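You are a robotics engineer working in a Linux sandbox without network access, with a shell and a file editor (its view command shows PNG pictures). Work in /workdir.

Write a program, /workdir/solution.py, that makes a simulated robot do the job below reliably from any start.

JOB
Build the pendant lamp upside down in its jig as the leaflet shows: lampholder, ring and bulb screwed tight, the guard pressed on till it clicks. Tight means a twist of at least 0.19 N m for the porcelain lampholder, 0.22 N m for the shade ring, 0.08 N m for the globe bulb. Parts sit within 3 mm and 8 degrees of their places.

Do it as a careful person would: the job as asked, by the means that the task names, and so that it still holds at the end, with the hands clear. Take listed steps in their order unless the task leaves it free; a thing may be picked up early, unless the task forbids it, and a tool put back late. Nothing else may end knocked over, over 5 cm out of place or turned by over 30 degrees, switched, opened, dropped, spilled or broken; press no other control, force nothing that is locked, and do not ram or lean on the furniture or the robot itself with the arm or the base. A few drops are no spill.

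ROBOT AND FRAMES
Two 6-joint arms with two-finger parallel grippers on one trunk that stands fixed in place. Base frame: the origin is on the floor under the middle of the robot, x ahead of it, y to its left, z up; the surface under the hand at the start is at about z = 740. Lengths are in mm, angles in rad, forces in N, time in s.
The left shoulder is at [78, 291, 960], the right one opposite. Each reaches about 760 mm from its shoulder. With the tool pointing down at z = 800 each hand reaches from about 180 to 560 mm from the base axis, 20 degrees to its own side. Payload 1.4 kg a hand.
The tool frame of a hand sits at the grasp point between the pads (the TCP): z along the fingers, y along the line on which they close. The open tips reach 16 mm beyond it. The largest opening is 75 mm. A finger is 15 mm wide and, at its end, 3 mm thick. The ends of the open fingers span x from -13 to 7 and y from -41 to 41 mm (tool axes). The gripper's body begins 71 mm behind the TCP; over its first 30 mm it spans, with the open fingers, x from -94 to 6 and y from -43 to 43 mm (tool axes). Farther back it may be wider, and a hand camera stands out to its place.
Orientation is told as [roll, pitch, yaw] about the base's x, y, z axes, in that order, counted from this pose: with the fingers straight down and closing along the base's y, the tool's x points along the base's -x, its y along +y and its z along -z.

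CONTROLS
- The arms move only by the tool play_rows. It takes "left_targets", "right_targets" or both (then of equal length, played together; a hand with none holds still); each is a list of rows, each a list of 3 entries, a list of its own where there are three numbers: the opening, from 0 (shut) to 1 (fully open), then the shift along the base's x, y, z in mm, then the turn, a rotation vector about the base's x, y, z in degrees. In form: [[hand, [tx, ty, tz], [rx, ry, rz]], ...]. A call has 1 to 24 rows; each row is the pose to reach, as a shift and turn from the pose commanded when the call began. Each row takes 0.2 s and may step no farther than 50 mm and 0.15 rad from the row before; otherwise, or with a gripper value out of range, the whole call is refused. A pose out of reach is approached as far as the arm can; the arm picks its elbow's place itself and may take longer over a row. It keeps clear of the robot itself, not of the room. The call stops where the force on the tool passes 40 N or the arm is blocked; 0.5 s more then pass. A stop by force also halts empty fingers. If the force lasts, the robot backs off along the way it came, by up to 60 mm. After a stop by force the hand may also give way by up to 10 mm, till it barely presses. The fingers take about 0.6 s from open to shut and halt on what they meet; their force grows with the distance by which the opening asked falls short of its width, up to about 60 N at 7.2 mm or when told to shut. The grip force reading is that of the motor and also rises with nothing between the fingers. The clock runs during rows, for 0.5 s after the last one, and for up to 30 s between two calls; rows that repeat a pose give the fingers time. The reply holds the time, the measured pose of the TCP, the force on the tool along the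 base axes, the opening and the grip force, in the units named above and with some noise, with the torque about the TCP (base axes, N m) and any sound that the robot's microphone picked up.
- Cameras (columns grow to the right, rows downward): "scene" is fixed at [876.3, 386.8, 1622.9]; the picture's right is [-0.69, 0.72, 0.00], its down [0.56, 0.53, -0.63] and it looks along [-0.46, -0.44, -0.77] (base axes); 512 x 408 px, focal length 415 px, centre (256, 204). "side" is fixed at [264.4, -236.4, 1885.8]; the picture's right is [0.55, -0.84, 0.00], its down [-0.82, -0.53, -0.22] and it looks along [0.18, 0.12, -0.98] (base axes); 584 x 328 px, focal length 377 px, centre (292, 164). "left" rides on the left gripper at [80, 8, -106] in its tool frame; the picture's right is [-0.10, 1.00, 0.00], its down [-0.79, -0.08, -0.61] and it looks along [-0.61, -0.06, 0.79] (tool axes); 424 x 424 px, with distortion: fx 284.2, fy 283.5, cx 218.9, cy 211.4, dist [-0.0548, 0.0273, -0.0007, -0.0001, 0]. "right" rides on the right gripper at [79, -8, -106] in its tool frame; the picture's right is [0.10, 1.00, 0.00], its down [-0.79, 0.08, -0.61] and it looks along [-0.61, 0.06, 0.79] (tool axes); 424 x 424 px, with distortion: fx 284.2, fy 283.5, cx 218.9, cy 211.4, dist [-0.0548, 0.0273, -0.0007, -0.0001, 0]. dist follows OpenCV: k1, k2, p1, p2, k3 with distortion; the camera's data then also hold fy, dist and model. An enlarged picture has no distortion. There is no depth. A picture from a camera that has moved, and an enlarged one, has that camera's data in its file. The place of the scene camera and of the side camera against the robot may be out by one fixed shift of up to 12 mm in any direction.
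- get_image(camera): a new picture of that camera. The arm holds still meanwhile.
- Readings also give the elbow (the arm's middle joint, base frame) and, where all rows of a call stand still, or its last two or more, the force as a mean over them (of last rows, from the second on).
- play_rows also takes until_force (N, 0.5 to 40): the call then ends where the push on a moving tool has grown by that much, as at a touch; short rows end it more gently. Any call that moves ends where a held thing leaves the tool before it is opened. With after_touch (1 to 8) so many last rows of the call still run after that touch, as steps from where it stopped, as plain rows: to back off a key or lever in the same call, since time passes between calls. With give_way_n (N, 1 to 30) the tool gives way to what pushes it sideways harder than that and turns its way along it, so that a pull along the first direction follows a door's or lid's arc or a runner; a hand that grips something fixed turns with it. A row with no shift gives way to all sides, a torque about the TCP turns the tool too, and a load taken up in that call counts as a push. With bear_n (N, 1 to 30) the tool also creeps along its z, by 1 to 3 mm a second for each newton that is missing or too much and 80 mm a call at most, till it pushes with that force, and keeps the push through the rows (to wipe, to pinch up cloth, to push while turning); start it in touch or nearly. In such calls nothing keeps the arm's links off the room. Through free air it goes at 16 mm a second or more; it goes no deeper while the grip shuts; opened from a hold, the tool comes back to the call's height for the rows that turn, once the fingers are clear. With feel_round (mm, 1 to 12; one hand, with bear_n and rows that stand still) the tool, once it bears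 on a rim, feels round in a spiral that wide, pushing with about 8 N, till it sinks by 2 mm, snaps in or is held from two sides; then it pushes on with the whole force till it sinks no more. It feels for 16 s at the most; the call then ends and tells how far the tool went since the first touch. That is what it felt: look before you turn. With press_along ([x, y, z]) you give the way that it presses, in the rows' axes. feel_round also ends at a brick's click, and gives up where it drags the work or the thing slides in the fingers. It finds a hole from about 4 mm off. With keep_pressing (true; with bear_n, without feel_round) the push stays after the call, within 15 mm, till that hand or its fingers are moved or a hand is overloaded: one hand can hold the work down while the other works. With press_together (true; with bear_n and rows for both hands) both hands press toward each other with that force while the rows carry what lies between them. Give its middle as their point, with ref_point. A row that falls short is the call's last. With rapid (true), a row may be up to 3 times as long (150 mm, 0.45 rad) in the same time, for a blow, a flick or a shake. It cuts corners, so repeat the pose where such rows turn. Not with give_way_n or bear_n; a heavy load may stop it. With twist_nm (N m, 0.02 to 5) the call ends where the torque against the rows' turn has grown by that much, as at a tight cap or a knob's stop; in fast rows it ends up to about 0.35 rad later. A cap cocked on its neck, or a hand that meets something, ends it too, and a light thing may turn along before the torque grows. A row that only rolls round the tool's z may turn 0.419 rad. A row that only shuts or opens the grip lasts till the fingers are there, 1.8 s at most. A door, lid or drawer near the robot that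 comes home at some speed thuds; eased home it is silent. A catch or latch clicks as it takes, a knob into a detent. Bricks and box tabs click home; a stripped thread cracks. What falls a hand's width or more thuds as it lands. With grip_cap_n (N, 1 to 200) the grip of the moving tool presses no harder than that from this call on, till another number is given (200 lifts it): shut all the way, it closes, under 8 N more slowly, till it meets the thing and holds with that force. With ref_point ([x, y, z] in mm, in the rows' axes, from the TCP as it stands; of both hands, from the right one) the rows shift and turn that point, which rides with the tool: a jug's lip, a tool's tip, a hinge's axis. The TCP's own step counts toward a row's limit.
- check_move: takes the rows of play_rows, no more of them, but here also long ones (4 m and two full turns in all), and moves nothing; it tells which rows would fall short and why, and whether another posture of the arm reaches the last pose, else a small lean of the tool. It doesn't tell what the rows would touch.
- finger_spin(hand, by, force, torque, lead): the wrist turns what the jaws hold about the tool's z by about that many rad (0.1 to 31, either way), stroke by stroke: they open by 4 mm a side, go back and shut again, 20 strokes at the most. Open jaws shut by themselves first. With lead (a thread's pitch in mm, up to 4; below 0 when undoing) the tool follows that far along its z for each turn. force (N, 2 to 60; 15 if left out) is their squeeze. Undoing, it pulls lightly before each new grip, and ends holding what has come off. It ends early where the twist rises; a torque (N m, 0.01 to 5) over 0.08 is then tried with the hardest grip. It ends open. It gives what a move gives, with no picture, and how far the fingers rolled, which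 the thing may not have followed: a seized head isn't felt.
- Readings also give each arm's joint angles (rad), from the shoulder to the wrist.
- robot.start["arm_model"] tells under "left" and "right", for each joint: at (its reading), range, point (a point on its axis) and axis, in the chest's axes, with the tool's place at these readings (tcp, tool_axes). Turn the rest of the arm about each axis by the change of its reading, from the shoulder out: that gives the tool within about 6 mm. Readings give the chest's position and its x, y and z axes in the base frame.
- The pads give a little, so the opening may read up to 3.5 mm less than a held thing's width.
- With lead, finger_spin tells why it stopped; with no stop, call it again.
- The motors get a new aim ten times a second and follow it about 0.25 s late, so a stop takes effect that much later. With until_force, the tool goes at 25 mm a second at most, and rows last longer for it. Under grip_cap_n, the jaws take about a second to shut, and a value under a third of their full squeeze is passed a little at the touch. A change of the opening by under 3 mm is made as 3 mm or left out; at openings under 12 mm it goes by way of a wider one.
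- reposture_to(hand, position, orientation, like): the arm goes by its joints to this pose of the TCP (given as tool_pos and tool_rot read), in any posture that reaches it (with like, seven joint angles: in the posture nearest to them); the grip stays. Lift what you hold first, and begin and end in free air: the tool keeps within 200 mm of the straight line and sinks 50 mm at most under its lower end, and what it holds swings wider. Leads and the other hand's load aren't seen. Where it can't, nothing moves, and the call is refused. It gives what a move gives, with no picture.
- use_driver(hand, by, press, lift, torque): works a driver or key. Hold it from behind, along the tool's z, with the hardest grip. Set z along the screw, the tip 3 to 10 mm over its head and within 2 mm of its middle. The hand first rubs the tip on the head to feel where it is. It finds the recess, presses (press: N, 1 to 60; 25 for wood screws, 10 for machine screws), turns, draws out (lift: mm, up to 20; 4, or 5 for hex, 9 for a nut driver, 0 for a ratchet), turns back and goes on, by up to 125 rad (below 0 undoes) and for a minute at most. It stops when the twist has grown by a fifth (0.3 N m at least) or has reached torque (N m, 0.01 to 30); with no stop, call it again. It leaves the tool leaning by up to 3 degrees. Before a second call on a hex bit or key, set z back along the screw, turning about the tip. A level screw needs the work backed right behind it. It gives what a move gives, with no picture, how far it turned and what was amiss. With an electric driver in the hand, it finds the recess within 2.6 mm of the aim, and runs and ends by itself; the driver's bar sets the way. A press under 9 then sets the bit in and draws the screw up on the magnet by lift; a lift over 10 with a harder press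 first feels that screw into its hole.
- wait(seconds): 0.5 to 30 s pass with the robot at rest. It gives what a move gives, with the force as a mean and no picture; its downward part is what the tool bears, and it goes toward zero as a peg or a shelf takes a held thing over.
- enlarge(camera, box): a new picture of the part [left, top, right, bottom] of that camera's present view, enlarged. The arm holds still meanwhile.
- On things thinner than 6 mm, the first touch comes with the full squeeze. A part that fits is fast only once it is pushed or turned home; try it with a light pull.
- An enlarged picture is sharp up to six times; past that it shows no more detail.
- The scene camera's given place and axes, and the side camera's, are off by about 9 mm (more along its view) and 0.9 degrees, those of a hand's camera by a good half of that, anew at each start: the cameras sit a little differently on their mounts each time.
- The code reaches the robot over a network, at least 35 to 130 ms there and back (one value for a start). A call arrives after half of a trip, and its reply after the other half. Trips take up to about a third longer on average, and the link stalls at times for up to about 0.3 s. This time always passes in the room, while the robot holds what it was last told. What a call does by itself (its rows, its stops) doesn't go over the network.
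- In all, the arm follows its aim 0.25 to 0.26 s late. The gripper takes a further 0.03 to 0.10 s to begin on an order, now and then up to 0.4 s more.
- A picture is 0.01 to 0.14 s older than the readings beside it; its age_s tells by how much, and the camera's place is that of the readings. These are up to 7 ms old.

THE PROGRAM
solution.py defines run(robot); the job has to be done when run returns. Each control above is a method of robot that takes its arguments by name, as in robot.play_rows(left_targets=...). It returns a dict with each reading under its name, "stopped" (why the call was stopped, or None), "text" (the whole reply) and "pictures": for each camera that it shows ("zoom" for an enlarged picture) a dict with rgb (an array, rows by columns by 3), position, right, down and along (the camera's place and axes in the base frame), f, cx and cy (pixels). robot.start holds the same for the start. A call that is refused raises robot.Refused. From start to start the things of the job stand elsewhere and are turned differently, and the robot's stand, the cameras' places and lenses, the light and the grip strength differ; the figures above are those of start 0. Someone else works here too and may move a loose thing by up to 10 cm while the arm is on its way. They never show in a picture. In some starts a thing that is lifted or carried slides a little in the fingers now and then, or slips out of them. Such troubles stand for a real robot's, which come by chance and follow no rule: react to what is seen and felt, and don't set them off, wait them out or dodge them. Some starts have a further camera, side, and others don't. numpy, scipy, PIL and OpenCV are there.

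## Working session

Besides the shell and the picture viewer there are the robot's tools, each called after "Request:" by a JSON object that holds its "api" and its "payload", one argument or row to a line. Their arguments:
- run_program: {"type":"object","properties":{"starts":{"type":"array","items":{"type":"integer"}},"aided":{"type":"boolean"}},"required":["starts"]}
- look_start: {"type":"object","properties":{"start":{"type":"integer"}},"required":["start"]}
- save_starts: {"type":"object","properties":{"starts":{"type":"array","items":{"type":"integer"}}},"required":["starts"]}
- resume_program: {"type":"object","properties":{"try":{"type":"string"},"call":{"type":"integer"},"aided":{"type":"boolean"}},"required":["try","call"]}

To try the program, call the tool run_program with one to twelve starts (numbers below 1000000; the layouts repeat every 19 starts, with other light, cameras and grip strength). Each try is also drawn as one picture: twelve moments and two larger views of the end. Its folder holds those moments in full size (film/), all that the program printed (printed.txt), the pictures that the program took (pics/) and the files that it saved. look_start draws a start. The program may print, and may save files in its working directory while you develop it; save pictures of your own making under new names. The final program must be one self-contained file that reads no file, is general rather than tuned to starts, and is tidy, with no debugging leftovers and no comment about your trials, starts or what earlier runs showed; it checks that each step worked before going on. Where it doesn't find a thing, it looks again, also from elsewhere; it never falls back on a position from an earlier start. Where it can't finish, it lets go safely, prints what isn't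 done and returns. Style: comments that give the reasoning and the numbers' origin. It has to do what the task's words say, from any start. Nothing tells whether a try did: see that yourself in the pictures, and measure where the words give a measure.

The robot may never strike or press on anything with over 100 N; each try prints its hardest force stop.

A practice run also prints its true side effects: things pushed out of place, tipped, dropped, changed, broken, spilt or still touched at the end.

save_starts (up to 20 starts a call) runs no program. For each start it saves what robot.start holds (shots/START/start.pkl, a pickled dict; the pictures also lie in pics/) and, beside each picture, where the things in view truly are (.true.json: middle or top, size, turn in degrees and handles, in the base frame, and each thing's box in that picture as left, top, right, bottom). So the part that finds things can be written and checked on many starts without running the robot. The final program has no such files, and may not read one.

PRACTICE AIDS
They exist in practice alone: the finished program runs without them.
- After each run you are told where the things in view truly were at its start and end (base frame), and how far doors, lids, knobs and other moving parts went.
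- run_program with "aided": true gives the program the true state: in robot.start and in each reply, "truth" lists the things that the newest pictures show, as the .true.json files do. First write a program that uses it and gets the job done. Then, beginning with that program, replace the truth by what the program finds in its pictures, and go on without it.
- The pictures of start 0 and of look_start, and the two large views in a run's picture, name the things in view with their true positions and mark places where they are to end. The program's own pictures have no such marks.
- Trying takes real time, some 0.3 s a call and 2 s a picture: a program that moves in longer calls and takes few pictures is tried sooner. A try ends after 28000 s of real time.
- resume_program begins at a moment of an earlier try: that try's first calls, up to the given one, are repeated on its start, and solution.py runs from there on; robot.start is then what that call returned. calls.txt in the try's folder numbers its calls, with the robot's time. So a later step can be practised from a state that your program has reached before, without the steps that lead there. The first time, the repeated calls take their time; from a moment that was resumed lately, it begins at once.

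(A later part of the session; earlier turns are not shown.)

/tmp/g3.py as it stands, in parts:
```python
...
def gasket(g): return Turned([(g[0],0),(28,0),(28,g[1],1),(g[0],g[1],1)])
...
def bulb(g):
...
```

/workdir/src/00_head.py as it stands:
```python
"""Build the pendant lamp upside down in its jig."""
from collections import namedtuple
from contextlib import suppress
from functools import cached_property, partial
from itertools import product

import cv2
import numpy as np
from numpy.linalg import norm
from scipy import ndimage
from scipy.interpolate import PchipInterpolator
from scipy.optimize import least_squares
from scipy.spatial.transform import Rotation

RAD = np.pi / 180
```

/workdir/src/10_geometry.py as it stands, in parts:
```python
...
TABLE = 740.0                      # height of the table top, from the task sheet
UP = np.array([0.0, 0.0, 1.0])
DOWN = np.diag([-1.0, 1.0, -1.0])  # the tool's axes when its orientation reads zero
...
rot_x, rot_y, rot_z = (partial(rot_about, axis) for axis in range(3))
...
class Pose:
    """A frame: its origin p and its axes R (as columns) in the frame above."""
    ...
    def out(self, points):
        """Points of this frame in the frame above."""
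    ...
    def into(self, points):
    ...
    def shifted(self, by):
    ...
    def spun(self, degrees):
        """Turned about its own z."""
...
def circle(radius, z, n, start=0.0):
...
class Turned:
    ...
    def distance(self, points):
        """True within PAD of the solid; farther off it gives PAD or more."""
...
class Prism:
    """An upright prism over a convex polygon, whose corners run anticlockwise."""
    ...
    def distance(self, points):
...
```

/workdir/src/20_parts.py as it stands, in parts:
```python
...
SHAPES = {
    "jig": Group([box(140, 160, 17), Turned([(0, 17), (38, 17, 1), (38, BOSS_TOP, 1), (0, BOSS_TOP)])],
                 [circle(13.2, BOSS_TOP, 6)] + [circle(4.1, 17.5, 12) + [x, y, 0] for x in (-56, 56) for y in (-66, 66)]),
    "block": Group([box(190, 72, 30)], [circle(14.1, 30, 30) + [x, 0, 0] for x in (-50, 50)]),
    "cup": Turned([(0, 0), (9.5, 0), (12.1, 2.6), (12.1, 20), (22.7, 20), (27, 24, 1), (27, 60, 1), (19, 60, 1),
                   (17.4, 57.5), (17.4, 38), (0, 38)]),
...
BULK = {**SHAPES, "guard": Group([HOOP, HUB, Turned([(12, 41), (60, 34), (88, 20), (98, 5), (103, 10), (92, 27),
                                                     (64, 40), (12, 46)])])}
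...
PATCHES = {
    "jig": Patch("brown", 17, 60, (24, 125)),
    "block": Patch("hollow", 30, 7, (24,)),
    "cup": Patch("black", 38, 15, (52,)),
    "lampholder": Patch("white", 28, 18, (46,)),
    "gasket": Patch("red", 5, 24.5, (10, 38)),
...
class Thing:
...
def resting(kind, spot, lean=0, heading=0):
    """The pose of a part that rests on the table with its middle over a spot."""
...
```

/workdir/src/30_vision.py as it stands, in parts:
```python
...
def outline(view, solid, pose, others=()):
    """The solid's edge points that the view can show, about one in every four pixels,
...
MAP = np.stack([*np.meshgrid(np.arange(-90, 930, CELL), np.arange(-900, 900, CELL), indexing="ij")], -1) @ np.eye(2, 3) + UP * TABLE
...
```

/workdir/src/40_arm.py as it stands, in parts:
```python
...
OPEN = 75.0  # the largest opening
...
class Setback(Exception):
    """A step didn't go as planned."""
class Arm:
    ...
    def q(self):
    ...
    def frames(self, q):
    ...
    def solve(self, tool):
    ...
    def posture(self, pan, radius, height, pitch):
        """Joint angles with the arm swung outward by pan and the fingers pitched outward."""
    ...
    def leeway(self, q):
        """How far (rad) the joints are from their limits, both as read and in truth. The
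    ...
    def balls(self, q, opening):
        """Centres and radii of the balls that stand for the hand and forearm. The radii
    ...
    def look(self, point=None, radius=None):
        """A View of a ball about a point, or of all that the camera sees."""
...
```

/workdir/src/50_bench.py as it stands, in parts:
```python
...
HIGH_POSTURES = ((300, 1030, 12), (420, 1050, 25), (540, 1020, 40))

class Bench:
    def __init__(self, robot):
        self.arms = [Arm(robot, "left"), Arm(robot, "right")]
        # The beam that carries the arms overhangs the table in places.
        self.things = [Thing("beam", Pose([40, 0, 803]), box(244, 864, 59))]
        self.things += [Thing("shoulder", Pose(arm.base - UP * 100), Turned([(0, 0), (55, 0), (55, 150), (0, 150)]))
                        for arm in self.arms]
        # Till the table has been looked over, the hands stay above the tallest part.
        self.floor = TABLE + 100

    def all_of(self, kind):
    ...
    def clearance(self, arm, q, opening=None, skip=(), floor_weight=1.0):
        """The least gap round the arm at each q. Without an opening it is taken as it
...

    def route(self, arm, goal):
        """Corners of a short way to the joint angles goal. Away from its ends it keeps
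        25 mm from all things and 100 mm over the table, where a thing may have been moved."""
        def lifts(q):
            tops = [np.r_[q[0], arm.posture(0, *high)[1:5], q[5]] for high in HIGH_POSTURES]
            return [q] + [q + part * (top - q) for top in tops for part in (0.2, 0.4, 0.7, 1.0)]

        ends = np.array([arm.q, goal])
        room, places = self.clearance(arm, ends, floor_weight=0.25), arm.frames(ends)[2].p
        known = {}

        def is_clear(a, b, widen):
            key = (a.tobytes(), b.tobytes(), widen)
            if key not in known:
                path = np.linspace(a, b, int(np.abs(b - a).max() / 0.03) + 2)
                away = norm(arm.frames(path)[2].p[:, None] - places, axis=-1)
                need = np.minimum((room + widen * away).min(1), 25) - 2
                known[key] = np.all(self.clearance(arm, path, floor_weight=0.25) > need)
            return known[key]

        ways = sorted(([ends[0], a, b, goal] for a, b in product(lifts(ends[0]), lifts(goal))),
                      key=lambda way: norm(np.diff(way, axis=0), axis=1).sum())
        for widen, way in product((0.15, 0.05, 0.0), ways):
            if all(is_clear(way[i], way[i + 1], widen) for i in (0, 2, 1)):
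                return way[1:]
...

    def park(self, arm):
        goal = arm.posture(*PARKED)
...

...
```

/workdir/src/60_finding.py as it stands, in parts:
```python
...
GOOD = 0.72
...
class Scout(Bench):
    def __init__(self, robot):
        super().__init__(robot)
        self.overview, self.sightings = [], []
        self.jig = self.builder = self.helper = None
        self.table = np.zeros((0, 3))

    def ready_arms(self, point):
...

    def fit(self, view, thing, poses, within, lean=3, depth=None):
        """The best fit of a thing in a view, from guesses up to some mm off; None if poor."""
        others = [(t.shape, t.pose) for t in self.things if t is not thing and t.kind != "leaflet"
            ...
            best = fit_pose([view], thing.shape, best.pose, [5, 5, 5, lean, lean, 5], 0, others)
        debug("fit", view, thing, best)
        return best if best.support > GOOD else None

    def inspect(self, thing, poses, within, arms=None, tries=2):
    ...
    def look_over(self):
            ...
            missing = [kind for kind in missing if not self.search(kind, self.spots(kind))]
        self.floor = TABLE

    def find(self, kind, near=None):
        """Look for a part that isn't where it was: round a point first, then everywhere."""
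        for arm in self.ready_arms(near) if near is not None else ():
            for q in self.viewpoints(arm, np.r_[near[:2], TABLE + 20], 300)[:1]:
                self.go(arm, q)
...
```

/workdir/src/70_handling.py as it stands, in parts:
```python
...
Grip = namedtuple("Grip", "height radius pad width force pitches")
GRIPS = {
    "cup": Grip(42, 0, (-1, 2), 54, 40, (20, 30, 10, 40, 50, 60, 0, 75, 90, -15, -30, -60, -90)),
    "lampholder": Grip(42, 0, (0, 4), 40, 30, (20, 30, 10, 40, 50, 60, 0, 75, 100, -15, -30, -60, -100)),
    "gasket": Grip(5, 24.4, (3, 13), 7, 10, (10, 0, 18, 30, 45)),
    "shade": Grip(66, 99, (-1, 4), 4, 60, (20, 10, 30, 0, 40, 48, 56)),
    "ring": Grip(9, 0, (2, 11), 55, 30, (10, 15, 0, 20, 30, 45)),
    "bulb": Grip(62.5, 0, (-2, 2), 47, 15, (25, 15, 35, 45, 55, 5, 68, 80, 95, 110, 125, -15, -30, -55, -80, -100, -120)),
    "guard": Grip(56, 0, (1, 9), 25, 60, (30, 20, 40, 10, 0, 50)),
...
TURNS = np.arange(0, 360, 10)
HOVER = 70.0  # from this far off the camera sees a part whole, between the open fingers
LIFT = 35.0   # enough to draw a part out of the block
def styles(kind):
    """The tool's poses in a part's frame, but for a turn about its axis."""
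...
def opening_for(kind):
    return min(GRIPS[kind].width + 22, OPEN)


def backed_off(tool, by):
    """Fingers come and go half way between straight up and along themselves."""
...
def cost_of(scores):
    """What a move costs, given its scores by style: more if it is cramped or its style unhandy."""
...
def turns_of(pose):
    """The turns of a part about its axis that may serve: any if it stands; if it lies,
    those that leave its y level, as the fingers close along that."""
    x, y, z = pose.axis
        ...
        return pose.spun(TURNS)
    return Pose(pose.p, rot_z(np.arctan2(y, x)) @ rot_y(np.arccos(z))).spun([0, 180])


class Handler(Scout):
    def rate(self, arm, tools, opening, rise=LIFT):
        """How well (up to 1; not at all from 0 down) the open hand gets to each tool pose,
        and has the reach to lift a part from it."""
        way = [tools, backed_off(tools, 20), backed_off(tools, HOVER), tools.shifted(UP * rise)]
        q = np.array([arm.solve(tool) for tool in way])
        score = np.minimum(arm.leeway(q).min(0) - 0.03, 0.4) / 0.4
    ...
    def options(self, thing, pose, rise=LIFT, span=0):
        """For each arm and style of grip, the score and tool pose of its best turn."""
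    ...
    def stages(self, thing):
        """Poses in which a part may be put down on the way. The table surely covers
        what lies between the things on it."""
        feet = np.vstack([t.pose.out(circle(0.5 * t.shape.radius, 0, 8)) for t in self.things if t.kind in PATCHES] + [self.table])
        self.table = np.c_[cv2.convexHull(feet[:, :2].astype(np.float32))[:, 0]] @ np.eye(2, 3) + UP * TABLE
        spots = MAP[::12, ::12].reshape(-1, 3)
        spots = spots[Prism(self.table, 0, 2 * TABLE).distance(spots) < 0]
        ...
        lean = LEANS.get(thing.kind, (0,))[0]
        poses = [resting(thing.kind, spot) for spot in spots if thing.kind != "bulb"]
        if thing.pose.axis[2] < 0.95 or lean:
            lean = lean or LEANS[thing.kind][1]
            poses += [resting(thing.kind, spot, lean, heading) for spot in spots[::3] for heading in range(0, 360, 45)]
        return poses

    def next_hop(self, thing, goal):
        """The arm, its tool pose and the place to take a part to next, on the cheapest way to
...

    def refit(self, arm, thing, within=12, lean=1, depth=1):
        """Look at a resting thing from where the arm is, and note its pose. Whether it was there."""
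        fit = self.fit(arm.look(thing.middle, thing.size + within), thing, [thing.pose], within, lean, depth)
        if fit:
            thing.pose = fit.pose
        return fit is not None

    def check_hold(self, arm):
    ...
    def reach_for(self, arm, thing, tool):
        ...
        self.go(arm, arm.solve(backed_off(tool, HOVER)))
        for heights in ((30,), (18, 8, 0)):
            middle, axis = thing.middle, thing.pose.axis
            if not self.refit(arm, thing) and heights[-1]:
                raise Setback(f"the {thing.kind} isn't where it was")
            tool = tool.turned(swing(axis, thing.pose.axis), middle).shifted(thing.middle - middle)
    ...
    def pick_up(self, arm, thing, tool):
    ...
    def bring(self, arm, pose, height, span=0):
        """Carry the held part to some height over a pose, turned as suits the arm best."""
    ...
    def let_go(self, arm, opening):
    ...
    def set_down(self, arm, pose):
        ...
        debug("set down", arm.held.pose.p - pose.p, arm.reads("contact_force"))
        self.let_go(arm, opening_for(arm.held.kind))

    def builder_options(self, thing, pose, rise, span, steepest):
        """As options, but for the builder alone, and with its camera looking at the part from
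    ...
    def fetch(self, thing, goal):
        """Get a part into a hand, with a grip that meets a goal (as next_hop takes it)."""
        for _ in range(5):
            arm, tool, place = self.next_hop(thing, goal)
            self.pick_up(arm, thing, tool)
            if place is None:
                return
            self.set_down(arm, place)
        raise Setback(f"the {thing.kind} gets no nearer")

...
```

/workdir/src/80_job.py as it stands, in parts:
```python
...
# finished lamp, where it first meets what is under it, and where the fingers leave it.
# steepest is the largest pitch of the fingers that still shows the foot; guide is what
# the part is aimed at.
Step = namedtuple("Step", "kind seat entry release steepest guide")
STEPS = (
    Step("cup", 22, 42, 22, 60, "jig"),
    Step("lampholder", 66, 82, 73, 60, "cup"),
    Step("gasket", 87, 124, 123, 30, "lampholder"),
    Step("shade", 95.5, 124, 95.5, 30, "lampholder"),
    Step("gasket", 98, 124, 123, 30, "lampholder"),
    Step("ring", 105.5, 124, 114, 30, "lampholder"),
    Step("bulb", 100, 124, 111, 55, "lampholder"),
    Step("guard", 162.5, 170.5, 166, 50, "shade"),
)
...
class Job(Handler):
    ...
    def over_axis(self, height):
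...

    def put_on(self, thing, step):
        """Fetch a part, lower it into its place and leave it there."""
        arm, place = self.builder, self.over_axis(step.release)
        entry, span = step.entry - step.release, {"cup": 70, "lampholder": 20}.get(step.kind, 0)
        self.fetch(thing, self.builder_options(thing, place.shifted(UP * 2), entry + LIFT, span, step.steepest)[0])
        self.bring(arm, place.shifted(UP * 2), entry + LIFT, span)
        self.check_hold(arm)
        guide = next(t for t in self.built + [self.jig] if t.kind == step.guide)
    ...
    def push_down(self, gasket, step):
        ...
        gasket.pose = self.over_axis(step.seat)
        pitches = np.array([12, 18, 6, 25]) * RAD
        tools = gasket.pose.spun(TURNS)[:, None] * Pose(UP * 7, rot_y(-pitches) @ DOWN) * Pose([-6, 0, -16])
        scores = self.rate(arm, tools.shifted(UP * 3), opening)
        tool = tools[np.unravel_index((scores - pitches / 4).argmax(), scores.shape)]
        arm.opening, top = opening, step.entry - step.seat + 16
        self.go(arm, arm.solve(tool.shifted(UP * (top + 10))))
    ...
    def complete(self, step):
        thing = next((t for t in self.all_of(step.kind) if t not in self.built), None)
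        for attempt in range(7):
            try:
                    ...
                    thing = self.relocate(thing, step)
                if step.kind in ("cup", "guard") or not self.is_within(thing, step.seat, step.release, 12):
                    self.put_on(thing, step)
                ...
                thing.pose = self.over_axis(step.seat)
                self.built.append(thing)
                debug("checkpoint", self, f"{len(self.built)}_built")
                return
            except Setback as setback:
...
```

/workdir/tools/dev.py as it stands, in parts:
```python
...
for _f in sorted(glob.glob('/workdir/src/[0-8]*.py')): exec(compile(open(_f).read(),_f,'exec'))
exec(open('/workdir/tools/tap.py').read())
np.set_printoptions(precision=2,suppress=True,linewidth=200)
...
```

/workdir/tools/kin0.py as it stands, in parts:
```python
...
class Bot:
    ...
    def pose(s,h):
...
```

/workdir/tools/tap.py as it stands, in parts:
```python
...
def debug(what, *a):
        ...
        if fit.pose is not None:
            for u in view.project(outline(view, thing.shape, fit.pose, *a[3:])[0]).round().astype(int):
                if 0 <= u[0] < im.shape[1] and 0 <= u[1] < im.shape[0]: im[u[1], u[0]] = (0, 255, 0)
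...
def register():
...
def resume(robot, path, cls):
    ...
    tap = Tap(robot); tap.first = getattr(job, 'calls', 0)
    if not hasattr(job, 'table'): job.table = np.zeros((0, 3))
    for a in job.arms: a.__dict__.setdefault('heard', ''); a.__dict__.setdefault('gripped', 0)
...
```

```bash
cd /workdir && r=runs/031_start1; sed -n '/2_0_on/,/3_built/p' $r/dbg.txt | cut -c1-250; sed -n '/5_built/,/5_1_on/p' $r/dbg.txt | cut -c1-200 | head -14; grep -c . $r/calls.txt; sed -n '275,290p' $r/calls.txt | cut -c1-200
```

```text
CHECKPOINT 2_0_on after call 275
fit#58 right lampholder 0.95 169 [ 559.5 -269.2  808.9] [-0.5  0.3 57.3]
sight lampholder [3.8 3.2 2.9]
push53 [ 0.9  0.6 55.1] t 652.1 tool [ 562.4 -268.2  908.9] part  F [-7.7 -1.3 -1.6] Fm [-9.7 -0.9 -1.9] M [-0. -0.  0.] w 46.0 0.1 stop None 
push46 [-1.9 -0.2 46. ] t 653.3 tool [ 559.6 -269.   899.8] part  F [-1.6  0.9 -1.3] Fm [1.4 0.3 0.2] M [-0. -0. -0.] w 46.0 0.0 stop None 
push39 [-0.3  0.1 37.7] t 654.7 tool [ 561.1 -268.7  891.5] part  F [-1.6  0.3 -0.2] Fm [3.  0.1 0.3] M [ 0. -0.  0.] w 46.0 0.0 stop None 
push32 [ 0.4  0.9 31.1] t 655.8 tool [ 561.8 -267.9  884.9] part  F [7.9 0.2 1.9] Fm [9.9 0.4 1. ] M [0. 0. 0.] w 46.0 0.1 stop None 
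push26 [-0.2 -0.3 26.7] t 657.0 tool [ 561.3 -269.1  880.5] part  F [7.6 0.4 0.2] Fm [9.9 0.4 0.8] M [0. 0. 0.] w 46.0 0.1 stop None 
push19 [ 1.2  0.5 20.5] t 658.2 tool [ 562.7 -268.3  874.3] part  F [1.1 0.1 1.6] Fm [-0.2 -0.1  1.5] M [-0.  0.  0.] w 46.0 0.1 stop None 
push12 [ 1.8 -1.  10.5] t 659.4 tool [ 563.3 -269.9  864.3] part  F [-5.7 -0.1 -0.7] Fm [-2.3  0.1 -0.7] M [-0.  0.  0.] w 46.0 0.0 stop None 
push5 [ 0.2 -0.5  5.8] t 660.5 tool [ 561.7 -269.4  859.6] part  F [ 0.9 -0.2 -0.5] Fm [0.4 0.1 0.4] M [-0. -0.  0.] w 46.0 0.1 stop None 
push-2 [-1.   0.6 -3.8] t 661.7 tool [ 560.5 -268.2  850. ] part  F [8.  0.1 2.2] Fm [9.9 0.3 1. ] M [0. 0. 0.] w 46.0 0.1 stop None 
fit#59 right gasket 0.46 154 [ 562.3 -274.5  830.3] [-5.1  0.5 57.1]
   ! right stopped: stopped in row 1 (right hand): the force on the tool passed its limit at 40 N (the readings are from after the stop); the commanded pose is now the measured one | heard: None F [-34.1  -3.  -13.2] M [ 0.  -0.1 -0. ] w 46.0
SETBACK the right arm was held up on its way
fit#60 right gasket 0.44 398 [ 556.  -268.5  860.4] [-5.  -5.8 56.8]
   ! right stopped: stopped in row 2 (right hand): the force on the tool passed its limit at 40 N (the readings are from after the stop); the commanded pose is now the measured one | heard: None F [-3.3 -0.8 -0.2] M [ 0.  -0.1  0. ] w 46.0
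SETBACK the right arm was held up on its way
fit#61 right gasket 0.42 388 [ 553.8 -273.   861.1] [-4.9 -0.2 57.1]
fit#62 right gasket 0.96 235 [ 554.2 -271.9  828.7] [ 2.3  2.8 57.2]
fit#63 right lampholder 1.0 158 [ 556.7 -269.8  808.1] [-0.1  0.2 57.3]
sight lampholder [1.5 2.5 2.1]
push53 [ 1.7  0.4 55.2] t 678.0 tool [ 560.8 -269.2  908.2] part  F [-8.5 -0.6 -1.9] Fm [-9.4 -1.1 -1.9] M [-0.  -0.   0.1] w 46.0 0.0 stop None stops so far: 2, the hardest at 40 N
push46 [-2.5 -0.2 43.9] t 679.2 tool [ 556.7 -269.8  896.9] part  F [7.9 0.7 1.6] Fm [10.4  0.3  1.3] M [0. 0. 0.] w 46.0 0.1 stop None stops so far: 2, the hardest at 40 N
push39 [ 0.6  0.1 39.7] t 680.4 tool [ 559.8 -269.5  892.7] part  F [7.4 0.2 1.2] Fm [8.6 0.8 0.9] M [ 0.  0. -0.] w 46.0 0.0 stop None stops so far: 2, the hardest at 40 N
push32 [-0.4 -0.3 32.3] t 681.5 tool [ 558.7 -269.9  885.3] part  F [7.2 0.4 1.3] Fm [7.1 0.7 1.4] M [-0.1  0.  -0. ] w 46.0 0.1 stop None stops so far: 2, the hardest at 40 N
push26 [ 1.4  0.1 25.5] t 682.7 tool [ 560.5 -269.5  878.5] part  F [6.5 0.7 0.6] Fm [7.7 0.6 1. ] M [0.  0.1 0. ] w 46.0 0.0 stop None stops so far: 2, the hardest at 40 N
push19 [-0.1 -0.4 18.4] t 683.9 tool [ 559.  -270.   871.4] part  F [-5.3 -0.6 -0.4] Fm [2.2 0.2 0. ] M [0.  0.1 0. ] w 46.0 0.0 stop None stops so far: 2, the hardest at 40 N
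push12 [ 1.2 -0.2 13.5] t 685.0 tool [ 560.3 -269.8  866.5] part  F [-0.3 -0.2  1.7] Fm [-0.2 -0.1  1.6] M [0. 0. 0.] w 46.0 0.0 stop None stops so far: 2, the hardest at 40 N
push5 [-1.8 -0.3  1.8] t 686.2 tool [ 557.3 -269.9  854.8] part  F [6.4 0.7 0.4] Fm [ 8.9  0.5 -0. ] M [-0.   0.1  0. ] w 46.0 0.0 stop None stops so far: 2, the hardest at 40 N
push-2 [1.2 0.8 1.4] t 687.3 tool [ 560.3 -268.8  854.4] part  F [-6.1 -0.2 -1.5] Fm [-8.1 -0.7 -0.6] M [-0. -0. -0.] w 46.0 0.0 stop None stops so far: 2, the hardest at 40 N
fit#64 right gasket 0.95 202 [ 560.  -269.7  830.8] [-0.7  0.3 57.3]
SEATED gasket [4.9 2.3 3.8] [-0.7  0.3 57.3]
CHECKPOINT 3_built after call 307
CHECKPOINT 5_built after call 365
hop ring right 20 1.3 None
fit#82 right ring 0.95 404 [ 388.3 -570.   739.4] [ 0.2  0.2 57.3]
fit#83 right ring 0.05 348 [ 390.9 -575.9  739.5] [-0.   0.1 57.3]
grip ring 0.0 38.8
SETBACK the fingers closed to 0 mm on the ring
fit#84 right ring 0.92 321 [ 378.  -629.5  739. ] [ 0.4  0.4 57.3]
hop ring right 20 1.3 None
fit#85 right ring 0.96 396 [ 378.7 -628.4  740. ] [ 0.2  0.3 57.3]
fit#86 right ring 0.98 389 [ 379.8 -626.6  740. ] [ 0.2  0.2 57.3]
grip ring 54.3 28.1
fit#87 right ring 0.99 326 [ 378.1 -626.   773.6] [ 0.4 -0.1 57.3]
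hold ring [1.2 0.2 9. ] [ 0.9  0.5 10.1] [-0.  -0.1 57.3]
bring 1.0 0
499
275 648.8 s play_rows
276 650.6 s play_rows
277 650.7 s enlarge
278 652.1 s play_rows
279 653.3 s play_rows
280 654.7 s play_rows
281 655.8 s play_rows
282 657.0 s play_rows
283 658.2 s play_rows
284 659.4 s play_rows
285 660.5 s play_rows
286 661.7 s play_rows
287 664.7 s play_rows
288 664.7 s enlarge
289 665.8 s play_rows
290 665.9 s enlarge
```

```bash
cd /workdir
python3 - <<'EOF'
s=open('src/50_bench.py').read()
a=s.index('    def route(self'); b=s.index('    def park(self')
s=s[:a]+'''    def route(self, arm, goal):
        """Corners of a short way to the joint angles goal. Away from its ends it keeps
        25 mm from all things and 100 mm over the table, where a thing may have been moved."""
        ends = np.array([arm.q, goal])
        room, places = self.clearance(arm, ends, floor_weight=0.25), arm.frames(ends)[2].p

        def is_clear(path, widen):
            away = norm(arm.frames(path)[2].p[:, None] - places, axis=-1)
            return self.clearance(arm, path, floor_weight=0.25) > np.minimum((room + widen * away).min(1), 25) - 2

        tops = [(q, np.r_[q[0], arm.posture(0, *high)[1:5], q[5]]) for q in ends for high in HIGH_POSTURES]
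        corners = np.vstack([ends] + [q + part * (top - q) for q, top in tops for part in (0.2, 0.4, 0.7, 1.0)])
        for widen in (0.15, 0.1, 0.05, 0.0):
            way = shortest_way(corners, partial(is_clear, widen=widen))
            if way is not None:
                return way
            # Lifting won't do, so also try postures round about the ends.
            more = ends.repeat(40, 0) + self.chance.normal(0, 0.25, (80, 6))
            corners = np.vstack([corners, more[arm.leeway(more) > 0.05]])
        raise Setback(f"the {arm.name} arm has no clear way")

'''+s[b:]
s=s.replace('''class Bench:
    def __init__(self, robot):
''','''def shortest_way(corners, is_clear):
    """The shortest way from the first corner to the second over any of the others, or None.
    Legs are checked only as they come up, since that takes the most time."""
    corners = np.vstack([corners[:2], corners[2:][is_clear(corners[2:])]])
    lengths, checked = norm(corners[:, None] - corners, axis=-1) + 0.05, set()
    while len(checked) < 600:
        following, way = dijkstra(lengths, indices=1, return_predecessors=True)[1], [0]
        if following[0] < 0:
            break
        while way[-1] != 1:
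            way.append(following[way[-1]])
        for a, b in set(zip(way, way[1:])) - checked:
            checked.add((a, b))
            if not is_clear(np.linspace(corners[a], corners[b], int(lengths[a, b] / 0.03) + 2)).all():
                lengths[a, b] = lengths[b, a] = np.inf
                break
        else:
            return corners[way[1:]]
    return None


class Bench:
    def __init__(self, robot):
        self.chance = np.random.default_rng(0)
''')
open('src/50_bench.py','w').write(s)
s=open('src/00_head.py').read()
s=s.replace('from scipy.spatial','from scipy.sparse.csgraph import dijkstra\nfrom scipy.spatial')
open('src/00_head.py','w').write(s)

s=open('src/70_handling.py').read()
a=s.index('    def next_hop(self'); b=s.index('    def refit(self')
s=s[:a]+'''    def next_hop(self, thing, picks, goal, aside=False):
        """The arm, its tool pose and the place to take a part to next, on the cheapest way from
        its picks (as options gives them) to where a goal (scores by arm and style) is met. The
        place is None for the goal itself, which isn't chosen if the part is to be put aside."""
        def hop(a, b):
            return cost_of(np.minimum(a, b))

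        here, tools = picks
        shunned = self.shunned.setdefault(thing.kind, np.zeros(here.shape))
        cost, place = hop(here, goal) + shunned, None
        if aside or cost.min() > 3:
            poses = self.stages(thing)
            scores = np.array([self.options(thing, pose)[0] for pose in poses]).reshape((-1,) + goal.shape)
            remaining = hop(scores, goal).min((1, 2))
            between = hop(scores[:, None], scores).min((2, 3))
            for _ in range(2):
                remaining = np.minimum(remaining, (between + remaining).min(1))
            costs = hop(here, scores) + shunned + remaining[:, None, None]
            best = costs.min((1, 2)).argmin()
            if aside or costs.min() < cost.min():
                cost, place = costs[best], poses[best]
        if np.isinf(cost.min()):
            raise Setback(f"no hand can take the {thing.kind} where it has to go")
        a, style = np.unravel_index(cost.argmin(), cost.shape)
        shunned[a, style] += 0.5  # should this go wrong, the next try is made another way
        debug("hop", thing.kind, self.arms[a].name, GRIPS[thing.kind].pitches[style // (1 + (GRIPS[thing.kind].radius > 0))], round(cost.min(), 2), place and (place.p, place.axis))
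        return self.arms[a], tools[a, style], place

'''+s[b:]
s=s.replace('''            arm, tool, place = self.next_hop(thing, goal)
            self.pick_up(arm, thing, tool)
            if place is None:
                return
            self.set_down(arm, place)
''','''            arm, tool, place = self.next_hop(thing, self.options(thing, thing.pose), goal)
            self.pick_up(arm, thing, tool)
            if place is None:
                return
            self.set_down(arm, place)
''')
s=s.replace('''        self.let_go(arm, opening_for(arm.held.kind))

    def builder''','''        self.shunned.pop(arm.held.kind, None)
        self.let_go(arm, opening_for(arm.held.kind))

    def builder''')
s=s.replace('''class Handler(Scout):
''','''class Handler(Scout):
    def __init__(self, robot):
        super().__init__(robot)
        self.shunned = {}  # for each kind of part, the extra cost of the grips tried so far

''')
s=s.replace('''    def refit(self, arm, thing, within=12, lean=1, depth=1):
        """Look at a resting thing from where the arm is, and note its pose. Whether it was there."""
        fit = self.fit(arm.look(thing.middle, thing.size + within), thing, [thing.pose], within, lean, depth)
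        if fit:
            thing.pose = fit.pose
        return fit is not None
''','''    def refit(self, arm, thing, within=12):
        """Look at a resting thing from where the arm is, and note its pose. Returns the support."""
        fit = self.best_fit(arm.look(thing.middle, thing.size + within), thing, [thing.pose], within, lean=1, depth=1)
        if fit.support > GOOD:
            thing.pose = fit.pose
        return fit.support
''')
s=s.replace('''        for heights in ((30,), (18, 8, 0)):
            middle, axis = thing.middle, thing.pose.axis
            if not self.refit(arm, thing) and heights[-1]:
''','''        # From near, less of the part shows; that look mainly tells that it is still there.
        for heights, least in (((30,), GOOD), ((18, 8, 0), GOOD / 2)):
            middle, axis = thing.middle, thing.pose.axis
            if self.refit(arm, thing) < least:
''')
open('src/70_handling.py','w').write(s)

s=open('src/60_finding.py').read()
s=s.replace('''    def fit(self, view, thing, poses, within, lean=3, depth=None):
        """The best fit of a thing in a view, from guesses up to some mm off; None if poor."""''','''    def best_fit(self, view, thing, poses, within, lean=3, depth=None):
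        """The best fit of a thing in a view, from guesses that are off by up to some mm and
        some degrees of lean. A depth (mm) says that the thing is known, and its height too."""''')
s=s.replace('''        debug("fit", view, thing, best)
        return best if best.support > GOOD else None
''','''        debug("fit", view, thing, best, others)
        return best

    def fit(self, *args, **slack):
        """As best_fit, but None if that is poor."""
        best = self.best_fit(*args, **slack)
        return best if best.support > GOOD else None
''')
open('src/60_finding.py','w').write(s)

s=open('src/80_job.py').read()
s=s.replace('''        pitches = np.array([12, 18, 6, 25]) * RAD
        tools = gasket.pose.spun(TURNS)[:, None] * Pose(UP * 7, rot_y(-pitches) @ DOWN) * Pose([-6, 0, -16])
        scores = self.rate(arm, tools.shifted(UP * 3), opening)
        tool = tools[np.unravel_index((scores - pitches / 4).argmax(), scores.shape)]
''','''        pitches = np.array([18, 12, 24, 6, 30, 38]) * RAD
        tools = gasket.pose.spun(TURNS)[:, None] * Pose(UP * 7, rot_y(-pitches) @ DOWN) * Pose([-6, 0, -16])
        scores = self.rate(arm, tools.shifted(UP * 5), opening, HOVER)
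        tool = tools[np.unravel_index(cost_of(scores).argmin(), scores.shape)]
''')
s=s.replace('''    def put_on(self, thing, step):
        """Fetch a part, lower it into its place and leave it there."""
        arm, place = self.builder, self.over_axis(step.release)
        entry, span = step.entry - step.release, {"cup": 70, "lampholder": 20}.get(step.kind, 0)
        self.fetch(thing, self.builder_options(thing, place.shifted(UP * 2), entry + LIFT, span, step.steepest)[0])
        self.bring(arm, place.shifted(UP * 2), entry + LIFT, span)
''','''    def loose(self, kind):
        return next((thing for thing in self.all_of(kind) if thing not in self.built), None)

    def target(self, step):
        """For planning: the pose to bring a part to, the height over it to start from and
        the angle to turn it by on its way down."""
        return self.over_axis(step.release + 2), step.entry - step.release + LIFT, step.turn

    def goal(self, thing, step):
        return self.builder_options(thing, *self.target(step), step.steepest)[0]

    def make_room(self, shade_step):
        """Put aside the parts that the shade, once on, would keep the hands from."""
        shade = Thing("shade to come", self.over_axis(shade_step.seat), SHAPES["shade"])
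        for step in STEPS[STEPS.index(shade_step) + 1:]:
            thing = self.loose(step.kind)
            if thing is None:
                continue
            picks = self.options(thing, thing.pose)
            self.things.append(shade)
            try:
                if self.options(thing, thing.pose)[0].max() > 0.5 * picks[0].max():
                    continue
                arm, tool, place = self.next_hop(thing, picks, self.goal(thing, step), aside=True)
            finally:
                self.things.remove(shade)
            self.pick_up(arm, thing, tool)
            self.set_down(arm, place)

    def put_on(self, thing, step):
        """Fetch a part, lower it into its place and leave it there."""
        arm, place, entry = self.builder, self.over_axis(step.release), step.entry - step.release
        self.fetch(thing, self.goal(thing, step))
        self.bring(arm, *self.target(step))
''')
s=s.replace("self.bring(arm, place.shifted(UP * 2), entry + LIFT, span)","self.bring(arm, *self.target(step))")
s=s.replace('''# steepest is the largest pitch of the fingers that still shows the foot; guide is what
# the part is aimed at.
Step = namedtuple("Step", "kind seat entry release steepest guide")''','''# It is turned by up to turn degrees on its way down. steepest is the largest pitch of the
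# fingers that still shows the foot; guide is what the part is aimed at.
Step = namedtuple("Step", "kind seat entry release turn steepest guide")''')
import re
s=s.replace('22, 42, 22, 60,','22, 42, 22, 70, 60,').replace('66, 82, 73, 60,','66, 82, 73, 20, 60,').replace('123, 30,','123, 0, 30,').replace('95.5, 30,','95.5, 0, 30,').replace('114, 30,','114, 0, 30,').replace('111, 55,','111, 0, 55,').replace('166, 50,','166, 0, 50,')
s=s.replace("        thing = next((t for t in self.all_of(step.kind) if t not in self.built), None)\n","        thing = self.loose(step.kind)\n")
s=s.replace('''                if step.kind in ("cup", "guard") or''','''                if step.kind == "shade" and attempt < 3:
                    self.make_room(step)
                if step.kind in ("cup", "guard") or''')
s=s.replace('''                self.built.append(thing)
''','''                self.built.append(thing)
                self.shunned.clear()
''')
open('src/80_job.py','w').write(s)
s=open('tools/tap.py').read()
s=s.replace("    if not hasattr(job, 'table')","    job.__dict__.setdefault('shunned', {}); job.__dict__.setdefault('chance', np.random.default_rng(0))\n    if not hasattr(job, 'table')")
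s=s.replace("outline(view, thing.shape, fit.pose, *a[3:])[0]","outline(view, thing.shape, fit.pose, *a[3:4])[0]")
open('tools/tap.py','w').write(s)
EOF
cat > tools/off.py <<'EOF'
# offline: load a checkpoint without a robot
exec(open('/workdir/tools/dev.py').read())
QUIET=[True]
def debug(what,*a):
    if not QUIET[0] and what not in('fit','adjust','checkpoint','state','play'): print(what,*a)
register()
def load(path):
    job=pickle.load(open(path,'rb'))
    job.__dict__.setdefault('shunned', {}); job.__dict__.setdefault('chance', np.random.default_rng(0))
    for t in job.things:
        if t.kind in SHAPES: t.shape, t.bulk = SHAPES[t.kind], BULK[t.kind]
    return job
EOF
cat > /tmp/t1.py <<'EOF'
exec(open('/workdir/tools/off.py').read()); QUIET[0]=False
job=load('/workdir/runs/031_start0/state_6_built.pkl'); bulb=job.loose('bulb'); st=STEPS[6]
bulb.pose=resting('bulb',[489.9,108.3,740],80,-90)
t=time.time(); arm,tool,place=job.next_hop(bulb,job.options(bulb,bulb.pose),job.goal(bulb,st)); print(time.time()-t)
t=time.time(); g=arm.solve(backed_off(tool,HOVER)); print(g, job.clearance(arm,g), arm.q); print(job.route(arm,g)); print(time.time()-t)
job=load('/workdir/runs/031_start1/state_3_built.pkl')
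job.pick_up=lambda *a: print('pick'); job.set_down=lambda *a: print('set')
t=time.time(); job.make_room(STEPS[3]); print(time.time()-t)
EOF
python3 /tmp/t1.py
```

```text
hop bulb right -30 2.5 (array([ 407.94, -366.06,  753.03]), array([-0.7 , -0.7 ,  0.17]))
0.7625842094421387
[ 0.54  0.9   1.28  0.39 -0.74 -0.77] 42.55110668303352 [ 0.03  0.53  1.34  1.03 -0.49 -1.08]
[[ 0.26  0.55  1.15  0.8  -0.61 -1.02]
 [ 0.57  0.73  1.09  0.6  -0.65 -0.87]
 [ 0.54  0.9   1.28  0.39 -0.74 -0.77]]
0.1700916290283203Traceback (most recent call last):
  File "/tmp/t1.py", line 8, in <module>
    t=time.time(); job.make_room(STEPS[3]); print(time.time()-t)
                   ~~~~~~~~~~~~~^^^^^^^^^^
  File "/workdir/src/80_job.py", line 72, in make_room
    arm, tool, place = self.next_hop(thing, picks, self.goal(thing, step), aside=True)
                       ~~~~~~~~~~~~~^^^^^^^^^^^^^^^^^^^^^^^^^^^^^^^^^^^^^^^^^^^^^^^^^^
  File "/workdir/src/70_handling.py", line 124, in next_hop
    raise Setback(f"no hand can take the {thing.kind} where it has to go")
Setback: no hand can take the bulb where it has to go
```

```bash
cd /workdir && cat > /tmp/t1.py <<'EOF'
exec(open('/workdir/tools/off.py').read()); QUIET[0]=False
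np.set_printoptions(precision=1)
job=load('/workdir/runs/031_start1/state_3_built.pkl'); bulb=job.loose('bulb'); st=STEPS[6]
print(GRIPS['bulb'].pitches); print(bulb.pose.p,bulb.pose.axis); print(job.options(bulb,bulb.pose)[0]); print(job.goal(bulb,st))
job.things.append(Thing("shade to come", job.over_axis(95.5), SHAPES["shade"]));print(job.options(bulb,bulb.pose)[0]); print(job.goal(bulb,st))
P=job.stages(bulb); print(len(P)); print(np.unique(np.round([p.out(UP*43) for p in P]),axis=0)[:,:2].tolist())
for t in job.things: print(t.kind,t.middle)
EOF
python3 /tmp/t1.py
```

```text
(25, 15, 35, 45, 55, 5, 68, 80, 95, 110, 125, -15, -30, -55, -80, -100, -120)
[ 480.9 -164.8  750.3] [1.  0.1 0.2]
[[-1.6 -2.  -1.3 -1.  -0.7 -2.4 -0.6 -0.6 -0.6 -0.6 -0.6 -2.2 -1.6 -0.9 -0.6 -0.6 -0.6]
 [-1.9 -2.2 -1.6 -1.3 -1.  -2.5 -0.6 -0.6 -1.  -1.1 -1.3 -2.7 -2.6 -2.4 -2.3 -2.2 -2.3]]
[[ 0.   0.   0.   0.   0.   0.   0.   0.   0.   0.   0.   0.   0.   0.   0.   0.   0. ]
 [ 1.  -0.6  1.   1.   1.  -0.6  0.   0.   0.   0.   0.   0.   0.   0.   0.   0.   0. ]]
[[-1.6 -2.  -1.3 -1.  -0.7 -2.4 -0.6 -0.6 -0.6 -0.6 -0.6 -2.2 -1.6 -0.9 -0.6 -0.6 -0.6]
 [-1.9 -2.2 -1.6 -1.3 -1.  -2.5 -0.6 -0.6 -4.3 -2.5 -2.3 -2.7 -2.6 -2.4 -2.3 -2.2 -2.3]]
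[[ 0.   0.   0.   0.   0.   0.   0.   0.   0.   0.   0.   0.   0.   0.   0.   0.   0. ]
 [ 1.  -0.6  1.   1.   1.  -0.6  0.   0.   0.   0.   0.   0.   0.   0.   0.   0.   0. ]]
56
[[378.0, -468.0], [378.0, -360.0], [378.0, -252.0], [414.0, -360.0], [414.0, -252.0], [450.0, 144.0], [630.0, -108.0]]
beam [ 40.    0.  832.5]
shoulder [ 60. 300. 935.]
shoulder [  60. -300.  935.]
jig [ 555.1 -272.   760.5]
block [399.8 -18.7 755. ]
leaflet [ 866.6 -208.2  880. ]
shade [599.6  57.4 777.5]
guard [ 575.  -589.2  771.5]
cup [ 555.1 -272.   792. ]
bulb [ 523.1 -161.   757.4]
lampholder [ 555.1 -272.   835. ]
ring [ 387.  -570.2  747.5]
gasket [ 555.1 -272.   830.5]
gasket [ 505.3 -410.2  743.5]
shade to come [ 555.1 -272.   873. ]
```

```bash
cd /workdir && python3 - <<'EOF'
s=open('src/70_handling.py').read()
s=s.replace('''    those that leave its y level, as the fingers close along that."""''','''    those that leave its y about level, as the fingers close along that."""''')
s=s.replace(".spun([0, 180])",".spun(np.add.outer([0, -12, 12, -24, 24], [0, 180]).ravel())")
s=s.replace("Grip(62.5, 0, (-2, 2), 47, 15,","Grip(62.5, 0, (-1, 6), 47, 15,")
s=s.replace("return min(GRIPS[kind].width + 22, OPEN)","return GRIPS[kind].width + 16")
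a=s.index("        feet = np.vstack("); b=s.index("        spots = MAP[::12")
s=s[:a]+s[b:]
s=s.replace('''        """Poses in which a part may be put down on the way. The table surely covers
        what lies between the things on it."""
        spots = MAP[::12, ::12].reshape(-1, 3)
        spots = spots[Prism(self.table, 0, 2 * TABLE).distance(spots) < 0]
''','''        """Poses in which a part may be put down on the way."""
        spots = MAP[::8, ::8].reshape(-1, 3)
        spots = spots[self.table.distance(spots) < 0]
''')
s=s.replace('''> 18]
        lean =''','''> 18]
        spots = self.chance.permutation(spots)[:60]
        lean =''')
s=s.replace("for spot in spots[::3] for heading in range(0, 360, 45)]","for spot in spots\n                      for heading in self.chance.uniform(0, 120) + np.array([0, 120, 240])]")
open('src/70_handling.py','w').write(s)
s=open('src/60_finding.py').read()
s=s.replace("        self.jig = self.builder = self.helper = None\n        self.table = np.zeros((0, 3))\n","        self.jig = self.builder = self.helper = self.table = None\n")
s=s.replace('''        self.floor = TABLE

''','''        self.floor = TABLE
        # The table surely covers what lies between the things on it.
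        feet = np.vstack([t.pose.out(circle(0.5 * t.shape.radius, 0, 8)) for t in self.things if t.kind in PATCHES])
        self.table = Prism(cv2.convexHull(feet[:, :2].astype(np.float32))[:, 0], 0, 2 * TABLE)

''')
open('src/60_finding.py','w').write(s)
s=open('tools/off.py').read()
s=s.replace("    return job","""    if not isinstance(job.table,Prism):
        feet = np.vstack([t.pose.out(circle(0.5 * t.shape.radius, 0, 8)) for t in job.things if t.kind in PATCHES])
        job.table = Prism(cv2.convexHull(feet[:, :2].astype(np.float32))[:, 0], 0, 2 * TABLE)
    return job""")
open('tools/off.py','w').write(s)
EOF
sed -i '$d' /tmp/t1.py; sed -i '$d' /tmp/t1.py; cat >> /tmp/t1.py <<'EOF'
job.things.pop()
job.pick_up=lambda *a: print('pick'); job.set_down=lambda *a: print('set')
t=time.time(); job.make_room(STEPS[3]); print(time.time()-t)
EOF
python3 /tmp/t1.py
```

```text
(25, 15, 35, 45, 55, 5, 68, 80, 95, 110, 125, -15, -30, -55, -80, -100, -120)
[ 480.9 -164.8  750.3] [1.  0.1 0.2]
[[-1.5 -2.  -1.1 -0.7 -0.6 -2.4 -0.6 -0.6 -0.6 -0.6 -0.6 -2.2 -1.6 -0.9 -0.6 -0.5 -0.4]
 [-1.9 -2.2 -1.6 -1.3 -0.9 -2.5 -0.6 -0.6 -0.2 -0.3 -0.3 -2.4 -2.  -1.5 -1.7 -1.9 -2.1]]
[[ 0.   0.   0.   0.   0.   0.   0.   0.   0.   0.   0.   0.   0.   0.   0.   0.   0. ]
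 [ 1.  -0.6  1.   1.   1.  -0.6  0.   0.   0.   0.   0.   0.   0.   0.   0.   0.   0. ]]
[[-1.5 -2.  -1.1 -0.7 -0.6 -2.4 -0.6 -0.6 -0.6 -0.6 -0.6 -2.2 -1.6 -0.9 -0.6 -0.5 -0.4]
 [-1.9 -2.2 -1.6 -1.3 -0.9 -2.5 -0.6 -0.6 -4.3 -2.5 -2.2 -2.4 -2.  -1.5 -1.7 -1.9 -2.1]]
[[ 0.   0.   0.   0.   0.   0.   0.   0.   0.   0.   0.   0.   0.   0.   0.   0.   0. ]
 [ 1.  -0.6  1.   1.   1.  -0.6  0.   0.   0.   0.   0.   0.   0.   0.   0.   0.   0. ]]Traceback (most recent call last):
  File "/tmp/t1.py", line 8, in <module>
    t=time.time(); job.make_room(STEPS[3]); print(time.time()-t)
                   ~~~~~~~~~~~~~^^^^^^^^^^
  File "/workdir/src/80_job.py", line 72, in make_room
    arm, tool, place = self.next_hop(thing, picks, self.goal(thing, step), aside=True)
                       ~~~~~~~~~~~~~^^^^^^^^^^^^^^^^^^^^^^^^^^^^^^^^^^^^^^^^^^^^^^^^^^
  File "/workdir/src/70_handling.py", line 123, in next_hop
    raise Setback(f"no hand can take the {thing.kind} where it has to go")
Setback: no hand can take the bulb where it has to go
```

```bash
cd /workdir && cat > /tmp/t2.py <<'EOF'
exec(open('/workdir/tools/off.py').read()); QUIET[0]=False
np.set_printoptions(precision=1)
job=load('/workdir/runs/031_start1/state_3_built.pkl'); bulb=job.loose('bulb'); arm=job.builder
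print(job.jig.pose.R, job.jig.pose.into(bulb.pose.out(UP*62.5)))
tools=turns_of(bulb.pose)[:,None]*styles('bulb')
def why(tool,opening):
    q=arm.solve(tool); c,r=arm.balls(q,opening); out=[]
    for t in job.things:
        d=t.bulk.distance(t.pose.into(c))-r
        if d.min()<6: out.append((t.kind,int(d.argmin()),round(d.min(),1)))
    return q, round(float(arm.leeway(q)),2), out, round((c[:,2]-r-740).min(),1)
for s in (7,8,9,14,15,16):
    for k in range(10):
        if tools[k,s].axis[2]<0: print(GRIPS['bulb'].pitches[s],k,*why(tools[k,s],63))
EOF
python3 /tmp/t2.py; python3 - <<'EOF'
import cv2,glob
print(sorted(glob.glob('/workdir/runs/031_start1/film/*'))[:3])
EOF
```

```text
[[ 1.  0.  0.]
 [-0.  1.  0.]
 [ 0.  0.  1.]] [-13.5 112.7  20.6]
80 0 [0.3 1.5 0.2 1.4 0.  0.2] -0.21 [('jig', 0, np.float64(-4.6))] 9.8
80 2 [0.3 1.5 0.2 1.4 0.2 0.3] -0.21 [('jig', 1, np.float64(-1.2)), ('bulb', 10, np.float64(3.6))] 2.3
80 4 [ 0.2  1.5  0.2  1.4 -0.2  0.1] -0.21 [('jig', 2, np.float64(-3.9))] 3.8
80 6 [0.4 1.5 0.2 1.5 0.4 0.4] -0.21 [('jig', 0, np.float64(5.2)), ('bulb', 13, np.float64(-0.4))] -4.3
80 8 [ 0.2  1.5  0.2  1.3 -0.4 -0. ] -0.21 [('jig', 4, np.float64(-2.3))] -2.0
95 0 [0.3 1.  1.2 0.7 0.1 0.2] 0.72 [('jig', 0, np.float64(-2.0))] 9.3
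95 2 [0.4 1.1 1.1 0.8 0.3 0.2] 0.6 [('jig', 0, np.float64(-0.8))] 2.7
95 4 [ 0.2  1.   1.2  0.6 -0.2  0.1] 0.79 [('jig', 2, np.float64(-3.2))] 2.7
95 6 [0.4 1.2 0.9 0.9 0.5 0.3] 0.41 [] -3.2
95 8 [ 0.1  1.   1.3  0.6 -0.4  0.1] 0.81 [('jig', 4, np.float64(-3.6))] -3.2
110 0 [0.3 0.8 1.6 0.2 0.1 0.2] 0.82 [('jig', 0, np.float64(-1.7))] 8.5
110 2 [0.4 0.8 1.5 0.3 0.3 0.2] 0.74 [('jig', 0, np.float64(-1.5))] 2.0
110 4 [ 0.2  0.8  1.7  0.1 -0.1  0.2] 0.9 [('jig', 2, np.float64(-2.8))] 2.0
110 6 [0.5 0.9 1.4 0.4 0.6 0.2] 0.67 [('jig', 0, np.float64(5.6))] -3.9
110 8 [ 0.2  0.8  1.7  0.  -0.4  0.2] 0.98 [('jig', 4, np.float64(-5.8))] -3.9
-80 1 [ 0.3  0.9  1.3  0.8  0.  -2.9] -0.88 [('jig', 8, np.float64(-1.7))] 10.6
-80 3 [ 0.4  1.   1.2  0.9  0.2 -2.8] -0.76 [('jig', 7, np.float64(0.5))] 4.0
-80 5 [ 0.2  0.9  1.4  0.8 -0.2 -3.1] -1.0 [('jig', 10, np.float64(-4.1))] 4.0
-80 7 [ 0.5  1.1  1.1  1.1  0.4 -2.7] -0.63 [] -1.9
-80 9 [ 0.2  0.9  1.4  0.8 -0.4  3.1] -1.07 [('jig', 10, np.float64(-2.3))] -1.9
-100 1 [ 0.3  0.7  1.9  0.2  0.1 -2.9] -0.87 [('jig', 8, np.float64(-1.5))] 10.6
-100 3 [ 0.4  0.8  1.8  0.3  0.3 -2.9] -0.81 [('jig', 8, np.float64(0.6)), ('block', 21, np.float64(-3.7))] 4.0
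-100 5 [ 0.3  0.7  1.9  0.1 -0.1 -3. ] -0.91 [('jig', 10, np.float64(-3.5))] 4.0
-100 7 [ 0.5  0.8  1.7  0.4  0.5 -2.8] -0.75 [('block', 21, np.float64(-6.9))] -1.9
-100 9 [ 0.2  0.7  1.9  0.  -0.4 -3. ] -0.94 [('jig', 13, np.float64(-9.4))] -1.9
-120 1 [ 0.4  0.7  2.2 -0.5  0.2 -2.9] -0.88 [('jig', 10, np.float64(-3.8)), ('block', 21, np.float64(-2.3))] -1.0
-120 3 [ 0.4  0.8  2.1 -0.4  0.4 -3. ] -0.92 [('jig', 8, np.float64(1.5)), ('block', 21, np.float64(-3.4))] -10.1
-120 5 [ 0.3  0.7  2.2 -0.6 -0.  -2.9] -0.84 [('jig', 24, np.float64(-11.0)), ('block', 21, np.float64(0.7))] -10.1
-120 7 [ 0.5  0.8  2.  -0.3  0.6 -3. ] -0.95 [('block', 21, np.float64(-1.2))] -19.2
-120 9 [ 0.2  0.8  2.2 -0.7 -0.3 -2.8] -0.78 [('jig', 24, np.float64(-14.4)), ('block', 21, np.float64(5.4))] -19.2
['/workdir/runs/031_start1/film/00_0s.png', '/workdir/runs/031_start1/film/01_36s.png', '/workdir/runs/031_start1/film/02_63s.png']
```

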